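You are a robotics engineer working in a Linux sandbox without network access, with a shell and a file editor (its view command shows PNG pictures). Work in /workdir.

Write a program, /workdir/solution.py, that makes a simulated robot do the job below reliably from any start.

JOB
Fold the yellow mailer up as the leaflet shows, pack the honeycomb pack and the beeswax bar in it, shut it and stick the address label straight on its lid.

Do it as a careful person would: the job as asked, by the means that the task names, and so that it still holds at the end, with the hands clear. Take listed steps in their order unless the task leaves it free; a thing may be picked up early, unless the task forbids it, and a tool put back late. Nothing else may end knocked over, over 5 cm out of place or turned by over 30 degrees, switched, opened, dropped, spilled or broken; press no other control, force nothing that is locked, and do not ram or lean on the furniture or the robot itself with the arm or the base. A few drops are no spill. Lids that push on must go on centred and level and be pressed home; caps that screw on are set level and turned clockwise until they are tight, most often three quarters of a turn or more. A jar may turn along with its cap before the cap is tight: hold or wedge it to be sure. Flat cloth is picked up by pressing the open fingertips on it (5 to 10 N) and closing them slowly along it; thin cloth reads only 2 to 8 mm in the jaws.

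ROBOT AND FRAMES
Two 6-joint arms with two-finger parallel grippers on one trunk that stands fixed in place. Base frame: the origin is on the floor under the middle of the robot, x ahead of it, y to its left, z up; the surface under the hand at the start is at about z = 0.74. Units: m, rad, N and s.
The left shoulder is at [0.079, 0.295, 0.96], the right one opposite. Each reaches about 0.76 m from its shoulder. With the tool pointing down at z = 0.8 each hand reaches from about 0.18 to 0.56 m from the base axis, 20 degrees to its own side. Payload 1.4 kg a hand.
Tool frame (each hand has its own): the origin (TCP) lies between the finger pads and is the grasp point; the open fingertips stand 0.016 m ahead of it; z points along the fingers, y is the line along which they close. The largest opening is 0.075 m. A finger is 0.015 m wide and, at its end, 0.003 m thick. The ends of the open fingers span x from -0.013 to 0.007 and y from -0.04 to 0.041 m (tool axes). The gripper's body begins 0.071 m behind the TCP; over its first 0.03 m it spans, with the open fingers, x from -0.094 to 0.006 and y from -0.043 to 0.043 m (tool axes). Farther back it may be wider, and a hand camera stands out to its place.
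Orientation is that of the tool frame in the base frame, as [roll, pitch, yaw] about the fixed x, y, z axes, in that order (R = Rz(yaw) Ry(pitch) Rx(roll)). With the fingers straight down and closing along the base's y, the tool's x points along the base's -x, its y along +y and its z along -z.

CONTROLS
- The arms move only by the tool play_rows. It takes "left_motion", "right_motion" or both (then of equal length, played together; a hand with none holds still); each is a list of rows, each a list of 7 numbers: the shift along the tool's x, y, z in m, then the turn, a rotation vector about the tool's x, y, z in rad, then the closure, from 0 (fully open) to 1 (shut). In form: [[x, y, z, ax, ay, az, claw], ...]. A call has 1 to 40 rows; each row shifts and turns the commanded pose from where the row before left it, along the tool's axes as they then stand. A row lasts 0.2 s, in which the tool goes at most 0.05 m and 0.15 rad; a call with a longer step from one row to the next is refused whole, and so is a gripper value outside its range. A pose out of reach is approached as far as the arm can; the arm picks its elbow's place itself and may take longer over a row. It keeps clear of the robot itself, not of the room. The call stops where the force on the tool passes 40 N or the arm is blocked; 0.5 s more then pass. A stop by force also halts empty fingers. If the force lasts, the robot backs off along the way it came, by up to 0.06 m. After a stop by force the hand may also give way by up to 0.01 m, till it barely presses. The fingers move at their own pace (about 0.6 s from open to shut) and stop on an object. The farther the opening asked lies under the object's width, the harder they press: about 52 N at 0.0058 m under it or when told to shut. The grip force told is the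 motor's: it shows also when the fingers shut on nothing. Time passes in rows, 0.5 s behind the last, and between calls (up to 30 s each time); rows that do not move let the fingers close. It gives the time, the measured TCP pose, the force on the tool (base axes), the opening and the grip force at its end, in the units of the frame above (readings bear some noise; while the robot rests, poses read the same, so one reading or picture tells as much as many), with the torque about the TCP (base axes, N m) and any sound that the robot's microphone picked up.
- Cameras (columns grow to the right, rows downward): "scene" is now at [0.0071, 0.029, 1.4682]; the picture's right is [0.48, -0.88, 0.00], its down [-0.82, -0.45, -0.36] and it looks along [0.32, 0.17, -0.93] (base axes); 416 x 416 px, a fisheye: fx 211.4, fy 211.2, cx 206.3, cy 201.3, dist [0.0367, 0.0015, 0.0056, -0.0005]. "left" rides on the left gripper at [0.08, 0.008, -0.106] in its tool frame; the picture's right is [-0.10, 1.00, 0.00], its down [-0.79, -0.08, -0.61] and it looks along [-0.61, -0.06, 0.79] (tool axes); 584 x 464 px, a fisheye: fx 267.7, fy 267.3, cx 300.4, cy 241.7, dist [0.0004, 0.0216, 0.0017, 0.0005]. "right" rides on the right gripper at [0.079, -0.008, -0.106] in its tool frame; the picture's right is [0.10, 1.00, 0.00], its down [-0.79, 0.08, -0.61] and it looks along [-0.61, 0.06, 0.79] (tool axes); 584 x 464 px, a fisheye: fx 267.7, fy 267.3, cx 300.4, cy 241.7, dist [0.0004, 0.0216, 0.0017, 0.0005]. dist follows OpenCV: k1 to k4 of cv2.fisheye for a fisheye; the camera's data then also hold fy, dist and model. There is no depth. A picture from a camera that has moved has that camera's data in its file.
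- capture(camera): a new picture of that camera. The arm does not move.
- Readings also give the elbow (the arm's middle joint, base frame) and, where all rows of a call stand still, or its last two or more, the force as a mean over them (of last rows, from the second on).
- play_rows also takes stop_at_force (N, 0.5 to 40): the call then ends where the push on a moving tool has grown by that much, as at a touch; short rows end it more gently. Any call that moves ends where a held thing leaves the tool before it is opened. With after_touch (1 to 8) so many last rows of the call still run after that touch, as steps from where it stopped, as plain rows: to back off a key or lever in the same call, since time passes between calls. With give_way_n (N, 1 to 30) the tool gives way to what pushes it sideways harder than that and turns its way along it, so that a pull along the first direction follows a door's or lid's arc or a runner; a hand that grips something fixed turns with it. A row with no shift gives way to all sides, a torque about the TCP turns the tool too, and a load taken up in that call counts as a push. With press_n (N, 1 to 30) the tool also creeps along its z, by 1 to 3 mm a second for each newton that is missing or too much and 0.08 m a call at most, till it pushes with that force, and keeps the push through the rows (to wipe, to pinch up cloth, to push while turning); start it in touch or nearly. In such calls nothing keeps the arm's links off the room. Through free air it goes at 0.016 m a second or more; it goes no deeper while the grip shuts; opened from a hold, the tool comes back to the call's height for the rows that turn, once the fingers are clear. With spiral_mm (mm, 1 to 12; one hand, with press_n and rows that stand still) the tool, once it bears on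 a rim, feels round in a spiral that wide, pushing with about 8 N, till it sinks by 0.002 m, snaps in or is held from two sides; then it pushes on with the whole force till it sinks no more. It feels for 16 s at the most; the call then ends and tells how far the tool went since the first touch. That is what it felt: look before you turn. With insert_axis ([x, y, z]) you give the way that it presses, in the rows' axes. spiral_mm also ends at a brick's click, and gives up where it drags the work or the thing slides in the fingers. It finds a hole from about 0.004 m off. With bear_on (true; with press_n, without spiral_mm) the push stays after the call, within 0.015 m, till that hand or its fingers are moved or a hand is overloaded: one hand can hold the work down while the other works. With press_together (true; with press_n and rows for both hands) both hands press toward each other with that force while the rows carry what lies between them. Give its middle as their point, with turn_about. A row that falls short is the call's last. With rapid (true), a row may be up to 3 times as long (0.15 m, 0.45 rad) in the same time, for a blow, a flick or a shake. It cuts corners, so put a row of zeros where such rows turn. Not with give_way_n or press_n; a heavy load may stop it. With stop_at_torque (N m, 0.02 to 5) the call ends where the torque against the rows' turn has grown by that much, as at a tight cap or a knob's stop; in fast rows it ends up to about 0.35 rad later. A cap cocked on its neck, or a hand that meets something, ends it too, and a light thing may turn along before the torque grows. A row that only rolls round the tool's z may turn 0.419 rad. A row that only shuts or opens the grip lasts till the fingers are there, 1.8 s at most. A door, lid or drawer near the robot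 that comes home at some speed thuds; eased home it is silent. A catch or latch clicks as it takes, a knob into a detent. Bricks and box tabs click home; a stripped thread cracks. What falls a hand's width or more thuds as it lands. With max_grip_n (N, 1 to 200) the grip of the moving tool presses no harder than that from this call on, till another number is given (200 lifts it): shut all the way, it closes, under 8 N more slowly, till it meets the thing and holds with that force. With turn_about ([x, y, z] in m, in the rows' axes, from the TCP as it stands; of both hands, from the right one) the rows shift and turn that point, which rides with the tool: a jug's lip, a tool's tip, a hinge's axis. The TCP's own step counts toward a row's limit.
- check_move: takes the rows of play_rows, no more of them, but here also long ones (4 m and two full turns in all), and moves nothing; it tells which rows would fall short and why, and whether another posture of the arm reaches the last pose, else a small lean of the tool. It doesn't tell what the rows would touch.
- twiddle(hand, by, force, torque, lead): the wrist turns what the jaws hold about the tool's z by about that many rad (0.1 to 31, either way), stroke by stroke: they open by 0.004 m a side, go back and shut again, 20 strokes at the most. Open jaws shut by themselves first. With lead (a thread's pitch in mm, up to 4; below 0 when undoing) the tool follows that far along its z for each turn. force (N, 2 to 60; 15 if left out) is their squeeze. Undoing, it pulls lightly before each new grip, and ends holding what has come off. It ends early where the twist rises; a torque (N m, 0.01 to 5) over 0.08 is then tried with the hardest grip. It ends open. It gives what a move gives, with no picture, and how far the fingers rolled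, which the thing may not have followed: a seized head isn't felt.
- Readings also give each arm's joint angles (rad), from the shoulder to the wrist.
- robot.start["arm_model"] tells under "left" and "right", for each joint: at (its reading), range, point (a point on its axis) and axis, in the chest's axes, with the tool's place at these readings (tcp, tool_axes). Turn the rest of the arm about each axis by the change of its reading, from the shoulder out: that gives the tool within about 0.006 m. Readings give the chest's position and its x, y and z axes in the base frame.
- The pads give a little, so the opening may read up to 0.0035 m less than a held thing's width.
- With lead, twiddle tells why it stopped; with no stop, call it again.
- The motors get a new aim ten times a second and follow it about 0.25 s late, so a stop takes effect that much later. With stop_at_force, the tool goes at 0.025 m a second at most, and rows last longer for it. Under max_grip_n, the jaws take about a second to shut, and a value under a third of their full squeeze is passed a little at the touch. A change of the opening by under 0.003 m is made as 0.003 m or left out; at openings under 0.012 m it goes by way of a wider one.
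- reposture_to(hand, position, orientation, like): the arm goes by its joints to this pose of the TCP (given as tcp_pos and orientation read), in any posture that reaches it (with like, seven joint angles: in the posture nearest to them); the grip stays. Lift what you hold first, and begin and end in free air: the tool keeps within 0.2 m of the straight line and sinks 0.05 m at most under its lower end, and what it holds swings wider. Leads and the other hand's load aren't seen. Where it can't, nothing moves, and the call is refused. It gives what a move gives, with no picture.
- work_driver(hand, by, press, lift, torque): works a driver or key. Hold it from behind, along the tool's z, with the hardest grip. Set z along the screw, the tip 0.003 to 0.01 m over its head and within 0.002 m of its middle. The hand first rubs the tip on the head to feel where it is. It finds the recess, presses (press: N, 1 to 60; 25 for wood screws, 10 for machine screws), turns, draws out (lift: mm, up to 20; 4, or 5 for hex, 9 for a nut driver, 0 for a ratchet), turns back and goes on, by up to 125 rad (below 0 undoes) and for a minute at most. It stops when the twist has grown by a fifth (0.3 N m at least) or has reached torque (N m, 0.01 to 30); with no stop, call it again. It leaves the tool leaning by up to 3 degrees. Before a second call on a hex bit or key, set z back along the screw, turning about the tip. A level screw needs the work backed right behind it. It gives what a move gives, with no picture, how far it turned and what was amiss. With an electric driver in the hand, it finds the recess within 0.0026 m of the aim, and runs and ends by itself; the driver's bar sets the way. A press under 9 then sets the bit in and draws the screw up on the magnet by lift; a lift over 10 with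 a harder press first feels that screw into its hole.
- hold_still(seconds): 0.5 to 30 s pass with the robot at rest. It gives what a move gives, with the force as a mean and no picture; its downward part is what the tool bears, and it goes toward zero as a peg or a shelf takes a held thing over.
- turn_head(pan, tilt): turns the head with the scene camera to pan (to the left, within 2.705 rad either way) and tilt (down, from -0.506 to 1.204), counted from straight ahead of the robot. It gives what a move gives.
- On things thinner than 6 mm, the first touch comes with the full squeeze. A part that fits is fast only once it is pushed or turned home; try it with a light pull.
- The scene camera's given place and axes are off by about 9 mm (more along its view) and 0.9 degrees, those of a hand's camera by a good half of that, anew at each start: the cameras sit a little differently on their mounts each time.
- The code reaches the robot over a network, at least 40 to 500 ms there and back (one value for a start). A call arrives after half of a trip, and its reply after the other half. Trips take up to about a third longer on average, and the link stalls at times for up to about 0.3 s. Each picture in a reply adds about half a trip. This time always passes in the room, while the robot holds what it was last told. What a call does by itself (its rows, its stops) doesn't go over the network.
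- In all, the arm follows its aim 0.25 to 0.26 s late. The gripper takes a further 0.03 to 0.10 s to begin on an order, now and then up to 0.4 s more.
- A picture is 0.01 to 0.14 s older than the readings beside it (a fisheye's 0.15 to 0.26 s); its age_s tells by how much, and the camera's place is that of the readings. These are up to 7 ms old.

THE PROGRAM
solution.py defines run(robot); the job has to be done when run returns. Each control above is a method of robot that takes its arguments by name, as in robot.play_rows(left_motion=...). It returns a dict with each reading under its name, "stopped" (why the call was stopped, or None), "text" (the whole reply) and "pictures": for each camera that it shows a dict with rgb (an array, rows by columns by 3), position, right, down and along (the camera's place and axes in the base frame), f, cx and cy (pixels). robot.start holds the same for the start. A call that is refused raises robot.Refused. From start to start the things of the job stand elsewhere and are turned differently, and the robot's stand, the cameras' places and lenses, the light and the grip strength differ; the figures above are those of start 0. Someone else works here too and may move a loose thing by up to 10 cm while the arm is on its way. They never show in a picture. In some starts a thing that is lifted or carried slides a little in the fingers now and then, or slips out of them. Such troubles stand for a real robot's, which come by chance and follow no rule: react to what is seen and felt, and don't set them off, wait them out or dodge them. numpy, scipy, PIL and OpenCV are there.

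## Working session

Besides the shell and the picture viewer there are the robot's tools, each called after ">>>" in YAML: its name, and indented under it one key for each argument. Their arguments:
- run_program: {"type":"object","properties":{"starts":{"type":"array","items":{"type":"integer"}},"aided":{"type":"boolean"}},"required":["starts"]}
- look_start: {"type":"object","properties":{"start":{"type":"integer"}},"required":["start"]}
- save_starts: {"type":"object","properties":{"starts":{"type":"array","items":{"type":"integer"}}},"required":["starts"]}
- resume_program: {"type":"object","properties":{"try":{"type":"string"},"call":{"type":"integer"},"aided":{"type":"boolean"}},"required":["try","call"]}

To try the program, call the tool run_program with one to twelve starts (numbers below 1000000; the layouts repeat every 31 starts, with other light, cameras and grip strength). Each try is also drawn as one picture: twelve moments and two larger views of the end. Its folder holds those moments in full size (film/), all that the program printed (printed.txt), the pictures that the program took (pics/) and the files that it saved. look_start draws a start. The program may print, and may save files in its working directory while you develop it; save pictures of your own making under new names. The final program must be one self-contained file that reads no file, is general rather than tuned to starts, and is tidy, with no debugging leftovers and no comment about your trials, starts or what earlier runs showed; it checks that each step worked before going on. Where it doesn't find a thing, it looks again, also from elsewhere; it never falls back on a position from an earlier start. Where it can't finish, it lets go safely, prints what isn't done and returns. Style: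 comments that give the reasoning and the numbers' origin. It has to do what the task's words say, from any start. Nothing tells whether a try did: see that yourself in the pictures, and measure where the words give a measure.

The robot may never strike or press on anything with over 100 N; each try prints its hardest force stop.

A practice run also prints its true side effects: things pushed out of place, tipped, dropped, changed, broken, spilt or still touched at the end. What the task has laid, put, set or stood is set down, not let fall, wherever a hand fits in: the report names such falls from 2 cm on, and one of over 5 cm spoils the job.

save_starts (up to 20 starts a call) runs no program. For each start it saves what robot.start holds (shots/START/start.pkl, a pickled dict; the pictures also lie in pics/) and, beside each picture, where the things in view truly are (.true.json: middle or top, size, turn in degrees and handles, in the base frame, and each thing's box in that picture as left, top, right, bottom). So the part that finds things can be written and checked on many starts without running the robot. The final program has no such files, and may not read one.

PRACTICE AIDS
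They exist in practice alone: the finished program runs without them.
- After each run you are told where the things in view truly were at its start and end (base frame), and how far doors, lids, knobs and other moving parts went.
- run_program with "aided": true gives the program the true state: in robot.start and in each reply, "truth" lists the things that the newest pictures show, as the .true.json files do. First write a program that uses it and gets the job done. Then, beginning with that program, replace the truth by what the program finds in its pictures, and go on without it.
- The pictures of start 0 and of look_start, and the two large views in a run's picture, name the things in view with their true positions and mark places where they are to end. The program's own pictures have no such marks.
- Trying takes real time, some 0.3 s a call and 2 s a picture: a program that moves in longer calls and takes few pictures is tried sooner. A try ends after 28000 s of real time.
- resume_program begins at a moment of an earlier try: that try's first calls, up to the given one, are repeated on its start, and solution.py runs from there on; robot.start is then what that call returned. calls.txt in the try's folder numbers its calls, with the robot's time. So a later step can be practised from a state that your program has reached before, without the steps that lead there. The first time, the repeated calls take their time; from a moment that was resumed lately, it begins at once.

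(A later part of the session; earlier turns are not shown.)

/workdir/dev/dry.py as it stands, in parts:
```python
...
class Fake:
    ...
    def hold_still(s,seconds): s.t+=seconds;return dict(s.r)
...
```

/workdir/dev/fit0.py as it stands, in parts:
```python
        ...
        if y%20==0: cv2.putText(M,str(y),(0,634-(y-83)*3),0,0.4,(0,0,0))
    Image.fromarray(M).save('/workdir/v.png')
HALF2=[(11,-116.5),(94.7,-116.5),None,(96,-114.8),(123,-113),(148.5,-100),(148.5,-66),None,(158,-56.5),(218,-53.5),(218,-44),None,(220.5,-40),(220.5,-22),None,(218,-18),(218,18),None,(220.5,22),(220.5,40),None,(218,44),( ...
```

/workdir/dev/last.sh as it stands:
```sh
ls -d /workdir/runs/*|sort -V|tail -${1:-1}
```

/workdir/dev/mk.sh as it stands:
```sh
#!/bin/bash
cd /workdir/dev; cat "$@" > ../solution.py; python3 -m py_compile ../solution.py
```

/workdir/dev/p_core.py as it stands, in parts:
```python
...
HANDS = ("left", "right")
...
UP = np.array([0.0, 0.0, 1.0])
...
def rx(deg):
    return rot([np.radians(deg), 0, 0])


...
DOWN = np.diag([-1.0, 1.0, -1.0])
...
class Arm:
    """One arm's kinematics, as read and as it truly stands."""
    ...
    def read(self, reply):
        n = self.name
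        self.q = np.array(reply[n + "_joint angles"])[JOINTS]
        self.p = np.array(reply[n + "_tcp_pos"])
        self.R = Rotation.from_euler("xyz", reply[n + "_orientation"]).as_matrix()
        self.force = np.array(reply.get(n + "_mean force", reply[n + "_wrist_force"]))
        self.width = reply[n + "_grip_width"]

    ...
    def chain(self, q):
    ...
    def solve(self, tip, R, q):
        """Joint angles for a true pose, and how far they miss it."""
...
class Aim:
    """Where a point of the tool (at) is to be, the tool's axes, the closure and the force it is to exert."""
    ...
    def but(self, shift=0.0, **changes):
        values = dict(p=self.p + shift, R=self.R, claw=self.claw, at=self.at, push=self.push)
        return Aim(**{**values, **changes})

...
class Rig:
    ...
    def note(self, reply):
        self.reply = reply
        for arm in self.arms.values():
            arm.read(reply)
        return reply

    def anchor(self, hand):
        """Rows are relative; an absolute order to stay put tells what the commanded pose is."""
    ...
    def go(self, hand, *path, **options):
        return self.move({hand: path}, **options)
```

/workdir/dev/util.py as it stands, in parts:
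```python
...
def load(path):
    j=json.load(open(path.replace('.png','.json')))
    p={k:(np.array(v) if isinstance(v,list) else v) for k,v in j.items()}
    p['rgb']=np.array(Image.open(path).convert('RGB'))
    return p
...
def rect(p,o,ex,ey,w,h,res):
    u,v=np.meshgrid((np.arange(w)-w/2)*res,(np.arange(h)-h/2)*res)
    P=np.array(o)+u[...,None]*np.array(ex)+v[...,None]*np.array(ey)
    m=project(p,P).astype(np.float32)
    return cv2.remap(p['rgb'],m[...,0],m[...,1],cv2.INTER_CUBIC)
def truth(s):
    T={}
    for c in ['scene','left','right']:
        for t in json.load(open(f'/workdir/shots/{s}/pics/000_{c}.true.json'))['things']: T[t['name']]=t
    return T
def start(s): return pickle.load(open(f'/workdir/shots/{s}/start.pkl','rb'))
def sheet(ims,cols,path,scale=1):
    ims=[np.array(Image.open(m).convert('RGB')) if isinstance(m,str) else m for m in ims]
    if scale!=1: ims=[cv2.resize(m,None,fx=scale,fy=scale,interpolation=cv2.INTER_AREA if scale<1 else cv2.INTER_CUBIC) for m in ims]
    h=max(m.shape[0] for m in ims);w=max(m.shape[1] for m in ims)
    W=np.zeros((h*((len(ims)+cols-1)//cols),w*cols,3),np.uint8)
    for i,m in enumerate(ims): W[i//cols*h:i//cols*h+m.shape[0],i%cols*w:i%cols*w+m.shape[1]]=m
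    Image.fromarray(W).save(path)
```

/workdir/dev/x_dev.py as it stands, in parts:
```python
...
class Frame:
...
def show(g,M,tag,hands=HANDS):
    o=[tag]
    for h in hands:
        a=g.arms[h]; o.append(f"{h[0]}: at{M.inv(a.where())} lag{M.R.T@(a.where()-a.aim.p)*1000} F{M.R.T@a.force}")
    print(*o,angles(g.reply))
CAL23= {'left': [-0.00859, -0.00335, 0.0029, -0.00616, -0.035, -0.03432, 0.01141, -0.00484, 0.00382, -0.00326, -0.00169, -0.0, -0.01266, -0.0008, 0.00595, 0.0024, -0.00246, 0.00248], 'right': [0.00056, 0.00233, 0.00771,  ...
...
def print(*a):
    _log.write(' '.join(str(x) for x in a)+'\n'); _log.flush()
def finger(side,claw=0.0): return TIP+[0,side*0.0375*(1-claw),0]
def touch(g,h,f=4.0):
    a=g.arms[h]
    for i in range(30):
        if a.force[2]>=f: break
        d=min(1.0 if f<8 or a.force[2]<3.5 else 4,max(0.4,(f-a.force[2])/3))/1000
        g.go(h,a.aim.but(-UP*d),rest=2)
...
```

```bash
cd /workdir; cat $(dev/last.sh)/log.txt | head -60
```

```text
hold r: at[78.8 82.3  0.7] lag[-1.2 -2.7 14.4] F[ 6.5  0.6 22.5] M=[0.359, -0.011, 0.742] -89.0 t0
touch l: at[-152.1   84.4    1.1] lag[-0.1  0.4  2.9] F[1.1 3.8 5.8] M=[0.359, -0.011, 0.742] -89.0 t0
r 52.686084302991574
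push l: at[-145.    84.     2.3] lag[2.4 0.3 0.8] F[-6.3  3.2  0.1] M=[0.359, -0.011, 0.742] -89.0 t0
a15 l: at[-144.6   84.3   10.9] lag[ 1.   0.3 -3.7] F[-6.7 -0.2 -2.2] M=[0.359, -0.011, 0.742] -89.0 t0 LBe=9
a30 l: at[-141.    83.9   23.3] lag[-0.7 -0.1 -4.1] F[-6.9  0.7 -0.7] M=[0.359, -0.011, 0.742] -90.0 t0 LBe=22
a45 l: at[-134.8   83.6   34.9] lag[-2.8 -0.4 -3.3] F[-6.2 -0.7  1.6] M=[0.359, -0.011, 0.742] -90.0 t0 LBe=37
a60 l: at[-124.8   83.3   44.8] lag[-3.7 -0.7 -1.9] F[-6.2 -3.9  5.5] M=[0.359, -0.011, 0.742] -90.0 t0 LBe=53
free l: at[-160.2   84.3   13.9] lag[-0.5  0.3  1.4] F[ 0.6 -0.2  1.3] M=[0.359, -0.011, 0.742] -90.0 t0 LBe=23
top90 l: at[-100.4   85.4   44. ] lag[-4.2  1.4  1. ] F[-4.  -5.8  0.6] M=[0.359, -0.011, 0.742] -90.0 t0 LBe=82
free l: at[-155.7   83.3   27. ] lag[-1.2 -0.7 -1.9] F[ 2.7  5.4 -1. ] M=[0.359, -0.011, 0.742] -90.0 t0 LBe=40
top120 l: at[-77.   84.4  39. ] lag[-2.   0.4  0.8] F[-4.2 -4.7  0.8] M=[0.359, -0.011, 0.742] -90.0 t0 LBe=116
free l: at[-155.9   84.1   26.9] lag[-1.4  0.1 -2. ] F[ 2.   3.1 -1.8] M=[0.359, -0.01, 0.742] -90.0 t0 LBe=60
top150 l: at[-60.3  85.   24.2] lag[-1.2  1.   0.9] F[-4.3 -5.2  1.4] M=[0.359, -0.01, 0.742] -90.0 t0 LBe=148
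free l: at[-155.1   84.    27.6] lag[-0.6 -0.  -1.3] F[ 2.4  4.1 -0.8] M=[0.359, -0.01, 0.742] -90.0 t0 LBe=78
later l: at[-156.1   83.3   27.6] lag[-1.6 -0.7 -1.3] F[ 1.4  2.8 -1.1] M=[0.359, -0.01, 0.742] -90.0 t0 LBe=78
86.37574601173401
```

```bash
cd /workdir
cd dev; cat > /tmp/top.py <<'EOF'
import sys; sys.path.insert(0,'/workdir/dev')
from util import *
ims=[]
for s in range(int(sys.argv[1]),int(sys.argv[2])):
    p=load(f'/workdir/shots/{s}/pics/000_scene.png')
    im=rect(p,[0.5,0.05,0.74],[0,-1,0],[-1,0,0],400,240,0.0033).copy()
    f=lambda x,y:(int(200-(y-0.05)/0.0033),int(120-(x-0.5)/0.0033))
    for x in (0.2,0.3,0.4,0.5,0.6,0.7,0.8):
        for y in np.arange(-0.5,0.61,0.1): cv2.circle(im,f(x,y),2 if abs(y)<1e-6 and x==0.4 else 1,(255,0,0),-1)
    cv2.putText(im,str(s),(5,15),0,0.5,(255,255,255))
    ims.append(im)
sheet(ims,4,'/workdir/v.png')
EOF
python3 /tmp/top.py 0 16
```

```text
(no output)
```

View /workdir/v.png

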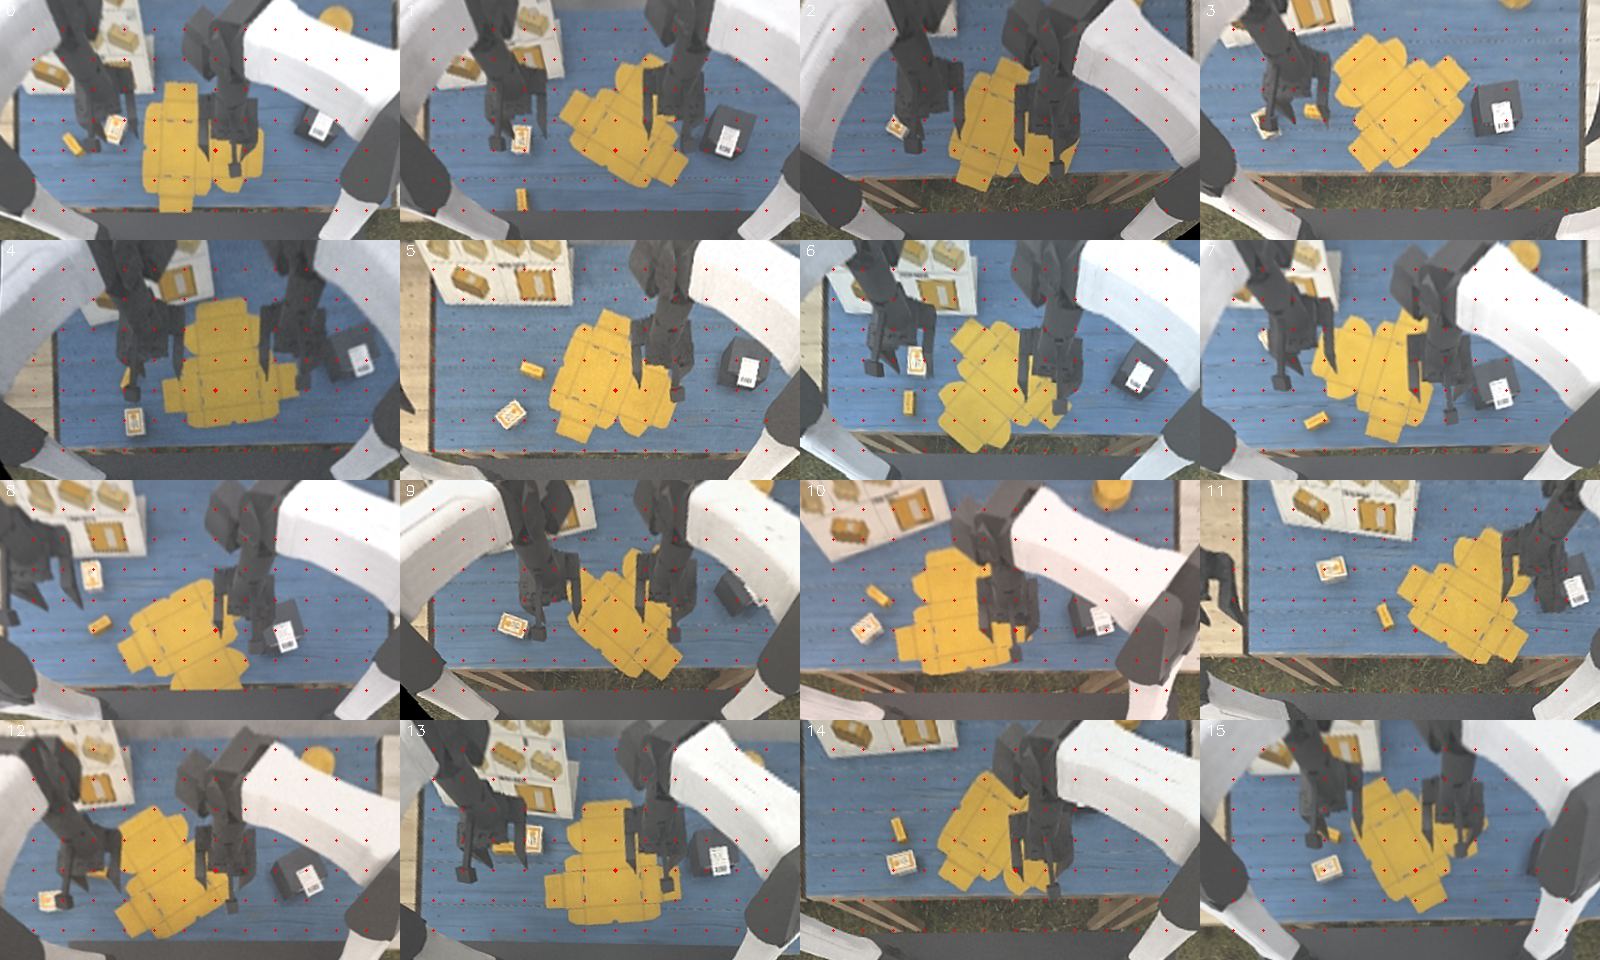

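```bash
cd /workdir/dev; cat > /tmp/lay.py <<'EOF'
import sys; sys.path.insert(0,'/workdir/dev')
from util import *
for s in range(31):
    T=truth(s); m=T['yellow mailer']; a=np.radians(m['yaw']); c=np.array(m['centre'][:2]); mid=c+0.06*np.array([-np.sin(a),np.cos(a)])
    o=f"{s:2d} M {c[0]:.2f} {c[1]:5.2f} {m['yaw']:5.0f} mid {mid[0]:.2f} {mid[1]:5.2f} |"
    for n in('honeycomb pack','beeswax bar','address label'):
        t=T.get(n)
        o+=f" {t['centre'][0]:.2f} {t['centre'][1]:5.2f} {t['yaw']:5.0f} d{np.linalg.norm(np.array(t['centre'][:2])-mid):.2f} |" if t else ' '*24+'|'
    print(o)
EOF
python3 /tmp/lay.py
```

```text
 0 M 0.40  0.11   177 mid 0.40  0.05 | 0.46  0.31   162 d0.27 | 0.41  0.46    39 d0.41 | 0.44 -0.33  -115 d0.38 |
 1 M 0.43 -0.00  -122 mid 0.48 -0.04 | 0.42  0.33   175 d0.37 | 0.22  0.33     5 d0.44 | 0.38 -0.31  -109 d0.29 |
 2 M 0.47  0.05   158 mid 0.45 -0.00 | 0.47  0.35   -31 d0.36 | 0.67  0.22  -119 d0.31 | 0.63 -0.25   -87 d0.31 |
 3 M 0.49  0.04   -47 mid 0.54  0.08 | 0.45  0.49    28 d0.42 | 0.50  0.33   -99 d0.26 | 0.44 -0.23   -81 d0.33 |
 4 M 0.40 -0.03   -84 mid 0.45 -0.02 | 0.29  0.28  -176 d0.35 | 0.43  0.30   156 d0.32 | 0.43 -0.41   -71 d0.39 |
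 5 M 0.46  0.07   159 mid 0.44  0.01 | 0.32  0.33   130 d0.34 | 0.47  0.27    71 d0.26 | 0.43 -0.40  -102 d0.41 |
 6 M 0.46  0.00    50 mid 0.41  0.04 | 0.48  0.30   178 d0.27 | 0.35  0.33    -1 d0.29 | 0.41 -0.38  -119 d0.42 |
 7 M 0.45  0.04   -18 mid 0.47  0.10 | 0.55  0.44    32 d0.35 | 0.30  0.31   -65 d0.27 | 0.34 -0.26   -75 d0.38 |
 8 M 0.39  0.11   117 mid 0.34  0.08 | 0.55  0.40     6 d0.38 | 0.40  0.38   -61 d0.30 | 0.33 -0.19   -73 d0.28 |
 9 M 0.40 -0.02  -131 mid 0.45 -0.06 | 0.39  0.32  -110 d0.39 | 0.54  0.26   -31 d0.34 | 0.46 -0.43   -55 d0.37 |
10 M 0.38  0.18   -81 mid 0.44  0.19 | 0.39  0.48   -52 d0.30 | 0.50  0.45    52 d0.27 | 0.39 -0.24   -74 d0.44 |
11 M 0.44 -0.16  -121 mid 0.50 -0.19 | 0.57  0.26   104 d0.46 | 0.43  0.10    24 d0.29 | 0.47 -0.47   -70 d0.29 |
12 M 0.35  0.14   -58 mid 0.41  0.17 | 0.31  0.54   -85 d0.39 | 0.41  0.40  -101 d0.24 | 0.35 -0.26   -64 d0.43 |
13 M 0.36  0.02   -85 mid 0.42  0.02 | 0.50  0.28   177 d0.26 | 0.48  0.37    90 d0.35 | 0.42 -0.30   -80 d0.32 |
14 M 0.54  0.09   147 mid 0.50  0.04 | 0.41  0.36   -75 d0.34 | 0.52  0.38    18 d0.33 | 0.58 -0.20   -89 d0.26 |
15 M 0.45  0.05  -153 mid 0.48 -0.01 | 0.37  0.28   -71 d0.30 | 0.49  0.27  -111 d0.28 | 0.34 -0.41  -104 d0.43 |
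16 M 0.42  0.11   -92 mid 0.48  0.11 | 0.35  0.47   -18 d0.38 | 0.59  0.34   -79 d0.26 | 0.54 -0.23  -103 d0.34 |
17 M 0.39 -0.06   -41 mid 0.43 -0.02 | 0.31  0.28   -92 d0.32 | 0.35  0.41    11 d0.44 | 0.50 -0.33   -62 d0.32 |
18 M 0.41  0.16   176 mid 0.40  0.10 | 0.41  0.56   133 d0.46 | 0.58  0.43   -21 d0.38 | 0.37 -0.27   -56 d0.37 |
19 M 0.45 -0.00  -122 mid 0.50 -0.03 | 0.40  0.33  -115 d0.38 | 0.62  0.23   161 d0.29 | 0.38 -0.35   -81 d0.34 |
20 M 0.51  0.09    99 mid 0.45  0.08 | 0.49  0.37   -87 d0.30 | 0.36  0.34   -29 d0.28 | 0.47 -0.22  -101 d0.30 |
21 M 0.43 -0.07  -101 mid 0.49 -0.09 | 0.48  0.29   -90 d0.38 | 0.28  0.11  -138 d0.29 | 0.52 -0.33   -96 d0.24 |
22 M 0.35  0.09   -83 mid 0.41  0.10 | 0.29  0.40  -153 d0.32 | 0.45  0.41   180 d0.31 | 0.34 -0.23  -120 d0.33 |
23 M 0.36 -0.01   -89 mid 0.42 -0.01 | 0.35  0.44  -119 d0.46 | 0.33  0.31   158 d0.33 | 0.39 -0.33  -125 d0.32 |
24 M 0.44  0.08  -147 mid 0.47  0.03 | 0.43  0.30   -24 d0.28 | 0.33  0.30  -105 d0.31 | 0.52 -0.30   -61 d0.33 |
25 M 0.45  0.13    95 mid 0.39  0.12 | 0.44  0.42  -107 d0.30 | 0.58  0.38    16 d0.32 | 0.48 -0.25  -115 d0.38 |
26 M 0.36  0.02   -74 mid 0.42  0.04 | 0.36  0.41    36 d0.37 | 0.30  0.30   164 d0.29 | 0.32 -0.28  -102 d0.34 |
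27 M 0.38  0.02    35 mid 0.35  0.07 | 0.40  0.49    27 d0.42 | 0.51  0.48    52 d0.44 | 0.31 -0.22   -92 d0.29 |
28 M 0.36  0.12  -151 mid 0.39  0.07 | 0.35  0.31    11 d0.24 | 0.46  0.44    25 d0.38 | 0.51 -0.28  -106 d0.38 |
29 M 0.41 -0.01   -30 mid 0.44  0.04 | 0.41  0.28    74 d0.25 | 0.53  0.35    74 d0.33 | 0.54 -0.33   -63 d0.38 |
30 M 0.51 -0.10    74 mid 0.45 -0.08 | 0.41  0.23  -180 d0.32 | 0.58  0.23    54 d0.33 | 0.46 -0.40  -104 d0.32 |
```

```bash
cd /workdir; python3 -c "
import json
for t in json.load(open('shots/23/pics/000_scene.true.json'))['things']:
    if any(k in t['name'] for k in ('lid','inside','label','pack','goal')) or t['name']=='yellow mailer': print(t)
"; tail -8 runs/016_start23/calls.txt; python3 -c "
import pickle
s=pickle.load(open('/workdir/shots/23/start.pkl','rb')); print(s.keys()); print(s['text'][:1500])"
```

```text
{'name': 'yellow mailer', 'centre': [0.359, -0.012, 0.741], 'size': [0.196, 0.118, 0.003], 'yaw': -89.0, 'tilt': 0, 'foot_top_z': [0.74, 0.743], 'box': [193, 172, 247, 206]}
{'name': 'honeycomb pack', 'centre': [0.346, 0.441, 0.753], 'size': [0.084, 0.057, 0.027], 'yaw': -119.0, 'tilt': 0, 'foot_top_z': [0.74, 0.767], 'box': [98, 165, 122, 188]}
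{'name': 'yellow mailer inside', 'top': [0.363, -0.011, 0.743], 'size': [0.152, 0.091], 'yaw': -89.0}
{'name': 'address label', 'centre': [0.385, -0.329, 0.815], 'size': [0.05, 0.08, 0.0], 'yaw': -125.0, 'tilt': 0, 'foot_top_z': [0.815, 0.816], 'box': [295, 173, 316, 197]}
{'name': 'yellow mailer right lid wing', 'centre': [0.536, -0.118, 0.741], 'handles': [[0.549, -0.138, 0.741]], 'moves': 'turns', 'axis': [-1.0, -0.01, 0.0], 'pivot': [0.533, -0.097, 0.741], 'now': 0.0, 'shut_open': [90.0, 0.0]}
38 53.5 s play_rows
39 57.8 s play_rows
40 58.1 s capture
41 61.2 s play_rows
42 66.1 s play_rows
43 66.3 s capture
44 70.0 s play_rows
45 85.7 s hold_still
dict_keys(['stopped', 'text', 'time', 'left_tcp_pos', 'left_orientation', 'left_wrist_force', 'left_torque', 'left_grip_width', 'left_finger_force', 'left_joint angles', 'left_elbow', 'right_tcp_pos', 'right_orientation', 'right_wrist_force', 'right_torque', 'right_grip_width', 'right_finger_force', 'right_joint angles', 'right_elbow', 'chest position', 'chest axes', 'head pan, tilt', 'pictures', 'arm_model'])
time: 0.0
left_tcp_pos: [0.3147, 0.2376, 1.0283]
left_orientation: [-3.135, 0.0, 3.138]
left_wrist_force: [-0.7, 0.6, -0.1]
left_torque: [0.0, 0.01, 0.0]
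left_grip_width: 0.075
left_finger_force: 0.1
left_joint angles: [0.202, 0.141, 0.0, 1.482, 1.518, 1.564, 0.199]
left_elbow: [0.1161, 0.2881, 1.221]
right_tcp_pos: [0.3212, -0.0922, 0.9561]
right_orientation: [3.133, 0.001, -3.138]
right_wrist_force: [-0.9, -0.8, 0.2]
right_torque: [0.01, 0.04, -0.01]
right_grip_width: 0.075
right_finger_force: 0.0
right_joint angles: [0.595, 0.37, 0.0, 1.478, 1.286, 1.564, 0.592]
right_elbow: [0.156, -0.2348, 1.2061]
chest position: [0.0001, -0.0001, 0.9599]
chest axes: [[1.0, 0.0, 0.0], [0.0, 1.0, 0.0], [0.0, 0.0, 1.0]]
head pan, tilt: [0.129, 1.201]
```

View /workdir/runs/016_start23/film.png

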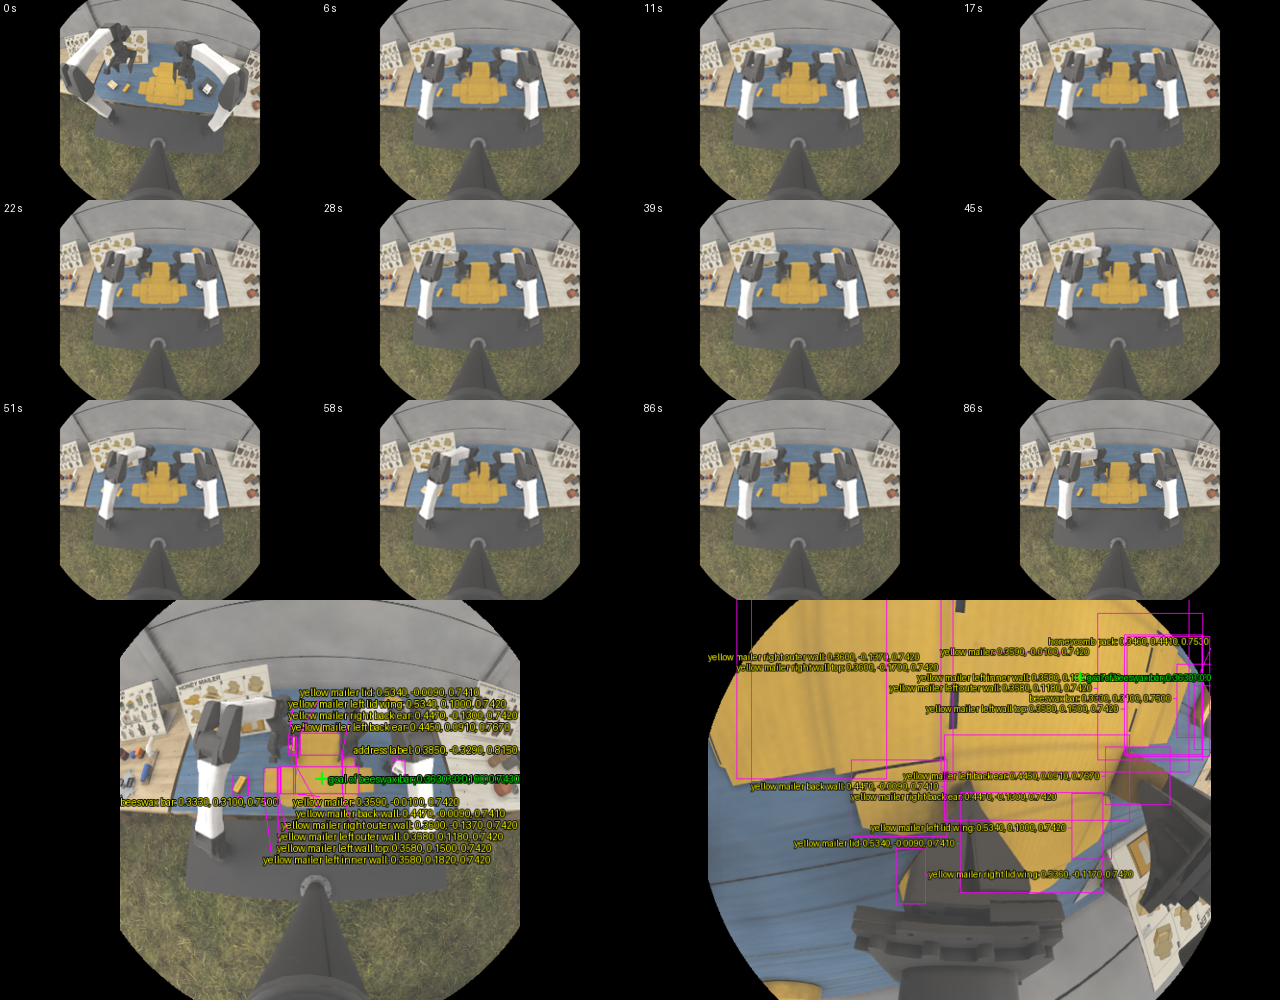

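```bash
cd /workdir/dev; cat > e.py <<'EOF'
def run(robot):
    g=Rig(robot)
    for h in HANDS: g.arms[h].err=np.array(CAL23[h])
    g.anchor('left')
    M=Frame(0.359,-0.010,-89.8)
    Y=84; at=finger(1); R=rx(-10)@DOWN
    def arc(a,r,off=0,N=0):
        a=np.radians(a); return Aim(M.p(-94.7-r*np.cos(a)-off*np.sin(a),Y,1.0+r*np.sin(a)-off*np.cos(a)),R,0,at,M.R@[N*np.cos(a),0,-N*np.sin(a)])
    g.go('left',arc(40,75),arc(90,75),arc(110,70),arc(110,44))
    for low in (55,30,3):
        g.go('left',*[arc(a,44,-4.5) for a in range(100,low,-10)],arc(low,44,-4.5),step=0.01,rest=2); show(g,M,f'low{low}',['left'])
        g.go('left',*[arc(a,44,-4.5) for a in range(low,111,20)],step=0.02,rest=2); show(g,M,f'free',['left'])
    g.go('left',arc(100,75),arc(40,75),arc(8,66),arc(10,42))
    for top in (90,165,175):
        g.go('left',*[arc(a,42,1.5) for a in range(20,top,10)],arc(top,42,1.5),step=0.015,rest=2); show(g,M,f'top{top}',['left'])
        if top==175:
            touch(g,'left',10); show(g,M,f'press',['left'])
        g.go('left',*[arc(a,44,1.5) for a in range(top-10,20,-20)],step=0.02); show(g,M,f'free',['left'])
EOF
./mk.sh p_core.py x_dev.py e.py; python3 dry.py 23
```

```text
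time 48.399999999999984 calls 21
```

>>> resume_program:
  try: "016_start23"
  call: 45
  aided: true

```text
start 23: the program ran to its end; ended at 129 s after 19 calls; force stops 0; side effects: hp mailer back is still touched; picture: runs/017_start23/film.png
truly, at the start (base frame, m): yellow mailer middle [0.359, -0.012, 0.741], turned -89.0 degrees; honeycomb pack middle [0.346, 0.441, 0.753], turned -119.0 degrees; yellow mailer inside top [0.363, -0.011, 0.743], turned -89.0 degrees; beeswax bar middle [0.333, 0.31, 0.75], turned 158.0 degrees; address label middle [0.385, -0.329, 0.815], turned -125.0 degrees; yellow mailer right outer wall middle [0.36, -0.139, 0.741], turned to -0.0 degrees (shut 90.0, open 0.0); yellow mailer right front ear middle [0.274, -0.133, 0.741], turned to -0.0 degrees (shut 90.0, open 0.0); yellow mailer right wall top middle [0.361, -0.171, 0.741], turned to 0.0 degrees (shut 90.0, open 0.0); yellow mailer front wall middle [0.271, -0.012, 0.741], turned to 0.0 degrees (shut 90.0, open 0.0); yellow mailer right inner wall middle [0.361, -0.203, 0.741], turned to 0.0 degrees (shut 90.0, open 0.0); yellow mailer right back ear middle [0.447, -0.132, 0.741], turned to 0.0 degrees (shut 90.0, open 0.0); yellow mailer back wall middle [0.447, -0.011, 0.741], turned to -0.0 degrees (shut 90.0, open 0.0); yellow mailer left inner wall middle [0.357, 0.18, 0.741], turned to 0.0 degrees (shut 90.0, open 0.0); yellow mailer left front ear middle [0.271, 0.109, 0.741], turned to -0.0 degrees (shut 90.0, open 0.0); yellow mailer left outer wall middle [0.358, 0.116, 0.741], turned to -0.0 degrees (shut 90.0, open 0.0); yellow mailer right lid wing middle [0.536, -0.118, 0.741], turned to 0.0 degrees (shut 90.0, open 0.0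)
truly, at the end (base frame, m): yellow mailer middle [0.359, -0.009, 0.742], turned -90.0 degrees; honeycomb pack middle [0.346, 0.441, 0.753], turned -119.0 degrees; yellow mailer inside top [0.363, -0.009, 0.743], turned -90.0 degrees; beeswax bar middle [0.333, 0.31, 0.75], turned 158.0 degrees; address label middle [0.385, -0.329, 0.815], turned -125.0 degrees; yellow mailer left back ear middle [0.446, 0.081, 0.767], turned to 102.1 degrees (shut 90.0, open 0.0); yellow mailer right back ear middle [0.447, -0.129, 0.742], turned to 0.2 degrees (shut 90.0, open 0.0); yellow mailer back wall middle [0.447, -0.008, 0.741], turned to 0.0 degrees (shut 90.0, open 0.0); yellow mailer right outer wall middle [0.36, -0.136, 0.742], turned to 0.1 degrees (shut 90.0, open 0.0); yellow mailer right lid wing middle [0.535, -0.116, 0.742], turned to 0.3 degrees (shut 90.0, open 0.0); yellow mailer left outer wall middle [0.359, 0.119, 0.742], turned to 0.0 degrees (shut 90.0, open 0.0); yellow mailer left lid wing middle [0.534, 0.1, 0.742], turned to 0.1 degrees (shut 90.0, open 0.0); yellow mailer left wall top middle [0.359, 0.151, 0.742], turned to -0.0 degrees (shut 90.0, open 0.0); yellow mailer right wall top middle [0.36, -0.169, 0.742], turned to -0.0 degrees (shut 90.0, open 0.0); yellow mailer lid middle [0.534, -0.008, 0.741], turned to 0.1 degrees (shut 90.0, open 0.0); yellow mailer left inner wall middle [0.358, 0.183, 0.742], turned to -0.0 degrees (shut 90.0, open 0.0)
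truly, parts that move: yellow mailer right outer wall turns from 90 (shut) to 0 (open) degrees: -0 at the start, -0 to 0.1 on the way, 0.1 at the end; yellow mailer right front ear turns from 90 (shut) to 0 (open) degrees: -0 at the start, -0 to -0 on the way, -0 at the end; yellow mailer right wall top turns from 90 (shut) to 0 (open) degrees: 0 at the start, 0 to 0 on the way, -0 at the end; yellow mailer front wall turns from 90 (shut) to 0 (open) degrees: 0 at the start, 0 to 0 on the way, 0 at the end; yellow mailer right inner wall turns from 90 (shut) to 0 (open) degrees: 0 at the start, 0 to 0 on the way, -0 at the end; yellow mailer right back ear turns from 90 (shut) to 0 (open) degrees: 0 at the start, 0 to 0.2 on the way, 0.2 at the end; yellow mailer back wall turns from 90 (shut) to 0 (open) degrees: -0 at the start, -0 to -0 on the way, 0 at the end; yellow mailer left inner wall turns from 90 (shut) to 0 (open) degrees: 0 at the start, 0 to 0 on the way, -0 at the end
```

```bash
cd /workdir; cat $(dev/last.sh)/log.txt | head -60
```

```text
low55 l: at[-116.5   83.    38.2] lag[-0.2 -1.  -1.4] F[ 2.9  5.1 -1. ] M=[0.359, -0.01, 0.742] -90.0 t0 LBe=52
free l: at[-86.3  84.8  45.8] lag[0.1 0.8 1.4] F[-2.9 -5.   0.4] M=[0.359, -0.01, 0.742] -90.0 t0 LBe=61
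low30 l: at[-129.9   83.8   26. ] lag[ 0.6 -0.2 -0.9] F[ 1.1  0.6 -0.4] M=[0.359, -0.009, 0.742] -90.0 t0 LBe=28
free l: at[-74.4  84.1  41.7] lag[1.  0.1 0.9] F[-3.1 -5.4  0.3] M=[0.359, -0.009, 0.742] -90.0 t0 LBe=55
low3 l: at[-137.6   84.2    9.1] lag[0.8 0.2 1.3] F[0.9 0.2 1.6] M=[0.359, -0.009, 0.742] -90.0 t0 LBe=6
free l: at[-79.6  84.6  43.6] lag[0.8 0.6 0.7] F[-2.9 -5.6  0.3] M=[0.359, -0.009, 0.742] -90.0 t0 LBe=32
top90 l: at[-96.5  84.5  43. ] lag[-0.3  0.5  0. ] F[-3.5 -5.4  0.7] M=[0.359, -0.009, 0.742] -90.0 t0 LBe=87
free l: at[-129.5   83.2   26.5] lag[-0.2 -0.8 -1.6] F[ 2.4  5.6 -0.8] M=[0.359, -0.009, 0.742] -90.0 t0 LBe=50
top165 l: at[-55.3  83.9  15.1] lag[-0.8 -0.1  1.8] F[-1.4 -1.4  2.1] M=[0.359, -0.009, 0.742] -90.0 t0 LBe=163
free l: at[-131.7   82.6   24.3] lag[-0.1 -1.4 -0.7] F[ 2.5  4.5 -2. ] M=[0.359, -0.009, 0.742] -90.0 t0 LBe=86
top175 l: at[-53.5  84.    9.2] lag[-0.5 -0.   3. ] F[-2.3 -2.3  3.5] M=[0.359, -0.009, 0.742] -90.0 t0 LBe=172
press l: at[-53.8  83.5   8.1] lag[-0.9 -0.5  6.2] F[ 1.   3.8 10.4] M=[0.359, -0.009, 0.742] -90.0 t0 LBe=172
free l: at[-135.1   84.    18.4] lag[0.1 0.  0.2] F[-1.6 -4.6  0.8] M=[0.359, -0.009, 0.742] -90.0 t0 LBe=102
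```

```bash
cd /workdir/dev; python3 - <<'EOF'
s=open('e.py').read()
s=s[:s.index("    g.go('left',arc(40,75)")]
s+='''    g.go('left',arc(20,66),arc(20,42))
    for top,T,F in ((150,3,0),(150,20,0),(175,0,0),(175,0,8),(175,0,20)):
        g.go('left',*[arc(a,42,1.5) for a in range(60,top,15)],arc(top,42,1.5),step=0.015,rest=2)
        if T: g.note(robot.hold_still(seconds=T))
        if F: g.go('left',g.arms['left'].aim.but(-UP*F/3000),rest=1)
        show(g,M,f'top{top} {T} {F}',['left'])
        g.go('left',*[arc(a,44,1.5) for a in range(top-10,40,-20)],step=0.02); show(g,M,f'free',['left'])
'''
open('e.py','w').write(s)
EOF
./mk.sh p_core.py x_dev.py e.py; python3 dry.py 23
```

```text
time 52.80000000000001 calls 13
```

>>> resume_program:
  try: "016_start23"
  call: 45
  aided: true

```text
start 23: the program ran to its end; ended at 139 s after 16 calls; force stops 0; side effects: hp mailer back is still touched; picture: runs/018_start23/film.png
truly, at the start (base frame, m): yellow mailer middle [0.359, -0.012, 0.741], turned -89.0 degrees; honeycomb pack middle [0.346, 0.441, 0.753], turned -119.0 degrees; yellow mailer inside top [0.363, -0.011, 0.743], turned -89.0 degrees; beeswax bar middle [0.333, 0.31, 0.75], turned 158.0 degrees; address label middle [0.385, -0.329, 0.815], turned -125.0 degrees; yellow mailer right outer wall middle [0.36, -0.139, 0.741], turned to -0.0 degrees (shut 90.0, open 0.0); yellow mailer right front ear middle [0.274, -0.133, 0.741], turned to -0.0 degrees (shut 90.0, open 0.0); yellow mailer right wall top middle [0.361, -0.171, 0.741], turned to 0.0 degrees (shut 90.0, open 0.0); yellow mailer front wall middle [0.271, -0.012, 0.741], turned to 0.0 degrees (shut 90.0, open 0.0); yellow mailer right inner wall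 middle [0.361, -0.203, 0.741], turned to 0.0 degrees (shut 90.0, open 0.0); yellow mailer right back ear middle [0.447, -0.132, 0.741], turned to 0.0 degrees (shut 90.0, open 0.0); yellow mailer back wall middle [0.447, -0.011, 0.741], turned to -0.0 degrees (shut 90.0, open 0.0); yellow mailer left inner wall middle [0.357, 0.18, 0.741], turned to 0.0 degrees (shut 90.0, open 0.0); yellow mailer left front ear middle [0.271, 0.109, 0.741], turned to -0.0 degrees (shut 90.0, open 0.0); yellow mailer left outer wall middle [0.358, 0.116, 0.741], turned to -0.0 degrees (shut 90.0, open 0.0); yellow mailer right lid wing middle [0.536, -0.118, 0.741], turned to 0.0 degrees (shut 90.0, open 0.0)
truly, at the end (base frame, m): yellow mailer middle [0.359, -0.009, 0.742], turned -90.0 degrees; honeycomb pack middle [0.346, 0.441, 0.753], turned -119.0 degrees; yellow mailer inside top [0.363, -0.009, 0.743], turned -90.0 degrees; beeswax bar middle [0.333, 0.31, 0.75], turned 158.0 degrees; address label middle [0.385, -0.329, 0.815], turned -125.0 degrees; yellow mailer left back ear middle [0.445, 0.081, 0.767], turned to 102.3 degrees (shut 90.0, open 0.0); yellow mailer right back ear middle [0.447, -0.129, 0.742], turned to 0.2 degrees (shut 90.0, open 0.0); yellow mailer back wall middle [0.447, -0.008, 0.741], turned to 0.0 degrees (shut 90.0, open 0.0); yellow mailer right outer wall middle [0.36, -0.136, 0.742], turned to 0.1 degrees (shut 90.0, open 0.0); yellow mailer right lid wing middle [0.535, -0.116, 0.742], turned to 0.3 degrees (shut 90.0, open 0.0); yellow mailer left outer wall middle [0.359, 0.119, 0.742], turned to 0.0 degrees (shut 90.0, open 0.0); yellow mailer left lid wing middle [0.534, 0.101, 0.742], turned to 0.1 degrees (shut 90.0, open 0.0);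 yellow mailer right wall top middle [0.36, -0.169, 0.742], turned to -0.0 degrees (shut 90.0, open 0.0); yellow mailer left wall top middle [0.358, 0.151, 0.742], turned to -0.0 degrees (shut 90.0, open 0.0); yellow mailer lid middle [0.534, -0.008, 0.741], turned to 0.1 degrees (shut 90.0, open 0.0); yellow mailer right inner wall middle [0.36, -0.2, 0.742], turned to -0.0 degrees (shut 90.0, open 0.0)
truly, parts that move: yellow mailer right outer wall turns from 90 (shut) to 0 (open) degrees: -0 at the start, -0 to 0.1 on the way, 0.1 at the end; yellow mailer right front ear turns from 90 (shut) to 0 (open) degrees: -0 at the start, -0 to -0 on the way, -0 at the end; yellow mailer right wall top turns from 90 (shut) to 0 (open) degrees: 0 at the start, 0 to 0 on the way, -0 at the end; yellow mailer front wall turns from 90 (shut) to 0 (open) degrees: 0 at the start, 0 to 0 on the way, 0 at the end; yellow mailer right inner wall turns from 90 (shut) to 0 (open) degrees: 0 at the start, 0 to 0 on the way, -0 at the end; yellow mailer right back ear turns from 90 (shut) to 0 (open) degrees: 0 at the start, 0 to 0.2 on the way, 0.2 at the end; yellow mailer back wall turns from 90 (shut) to 0 (open) degrees: -0 at the start, -0 to -0 on the way, 0 at the end; yellow mailer left inner wall turns from 90 (shut) to 0 (open) degrees: 0 at the start, 0 to 0 on the way, -0 at the end
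```

```bash
cd /workdir; cat $(dev/last.sh)/log.txt | head -60
```

```text
top150 3 0 l: at[-60.   84.4  24.7] lag[-0.9  0.4  1.4] F[-3.4 -4.2  1.1] M=[0.359, -0.01, 0.742] -90.0 t0 LBe=148
free l: at[-118.5   83.9   37.2] lag[-0.5 -0.1 -1.1] F[ 3.3  4.6 -0.7] M=[0.359, -0.01, 0.742] -90.0 t0 LBe=86
top150 20 0 l: at[-59.8  84.   23.9] lag[-0.7 -0.   0.6] F[-1.  -0.4  1.4] M=[0.359, -0.009, 0.742] -90.0 t0 LBe=149
free l: at[-119.4   83.9   37.2] lag[-1.4 -0.1 -1.2] F[ 3.2  6.3 -2.5] M=[0.359, -0.009, 0.742] -90.0 t0 LBe=89
top175 0 0 l: at[-54.4  84.2   9. ] lag[-1.4  0.2  2.9] F[-1.9 -1.6  3.6] M=[0.359, -0.009, 0.742] -90.0 t0 LBe=172
free l: at[-127.5   83.2   29.4] lag[-0.6 -0.8 -1.7] F[ 2.9  5.5 -1. ] M=[0.359, -0.009, 0.742] -90.0 t0 LBe=96
top175 0 8 l: at[-53.9  83.9   8.8] lag[-0.9 -0.1  5.3] F[-1.2 -0.1  6. ] M=[0.359, -0.009, 0.742] -90.0 t0 LBe=172
free l: at[-127.3   84.    29.8] lag[-0.4  0.  -1.3] F[ 2.3  6.5 -2.1] M=[0.359, -0.009, 0.742] -90.0 t0 LBe=100
top175 0 20 l: at[-54.   83.5   7.7] lag[-1.1 -0.5  8.3] F[ 0.9  4.9 12.3] M=[0.359, -0.009, 0.742] -90.0 t0 LBe=172
free l: at[-127.1   84.    29.8] lag[-0.3 -0.  -1.2] F[0.9 2.5 0.9] M=[0.359, -0.009, 0.742] -90.0 t0 LBe=102
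```

```bash
cd /workdir
cd dev; cat > /tmp/a.py <<'EOF'
import sys,time; sys.path.insert(0,'/workdir/dev')
exec(open('/workdir/dev/p_core.py').read())
import pickle
np.set_printoptions(precision=3,suppress=True)
st=pickle.load(open('/workdir/shots/23/start.pkl','rb'))
a=Arm('left',st)
print(a.range)
t=time.time(); q,m=a.solve(np.array([0.4,0.3,0.74]),DOWN,a.q); print(time.time()-t,q)
p,R,ax,pt=a.chain(q); print(p,'\n',ax,'\n',pt,'\n',(pt-p)@R)
EOF
python3 /tmp/a.py; python3 -c "import matplotlib; print(matplotlib.__version__)"; python3 -c "import numba" ; grep -h "meet" ../runs/*/log.txt | head -3
```

```text
[[-2.583  3.019]
 [-1.536  2.059]
 [ 0.035  3.054]
 [-1.536  1.536]
 [ 0.035  3.107]
 [-2.059  2.059]]
0.001432180404663086 [-0.     0.71   1.807  0.624  1.571 -0.   ]
[0.4   0.3   0.756] 
 [[ 0.  0. -1.]
 [-0.  1.  0.]
 [-0.  1. -0.]
 [-0.  1.  0.]
 [ 1.  0. -0.]
 [-0.  0.  1.]] 
 [[0.06  0.3   0.919]
 [0.08  0.3   0.96 ]
 [0.252 0.3   1.16 ]
 [0.444 0.3   0.996]
 [0.484 0.3   0.922]
 [0.444 0.3   0.887]] 
 [[ 0.34  -0.    -0.163]
 [ 0.32  -0.    -0.204]
 [ 0.148 -0.    -0.404]
 [-0.044 -0.    -0.24 ]
 [-0.084  0.    -0.166]
 [-0.044 -0.    -0.131]]
["right hand out of reach, approached as far as the arm can: row 4 (row 4: the arm would meet the robot's body; short by 0.006 m and 0.017 rad)"]
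["right hand out of reach, approached as far as the arm can: row 1 (row 1: the arm would meet the robot's body; short by 0.007 m and 0.017 rad)"]
["right hand out of reach, approached as far as the arm can: row 1 (row 1: the arm would meet the robot's body; short by 0.017 m and 0.0 rad)"]Traceback (most recent call last):
  File "<string>", line 1, in <module>
    import matplotlib; print(matplotlib.__version__)
    ^^^^^^^^^^^^^^^^^
ModuleNotFoundError: No module named 'matplotlib'
Traceback (most recent call last):
  File "<string>", line 1, in <module>
    import numba
ModuleNotFoundError: No module named 'numba'
```

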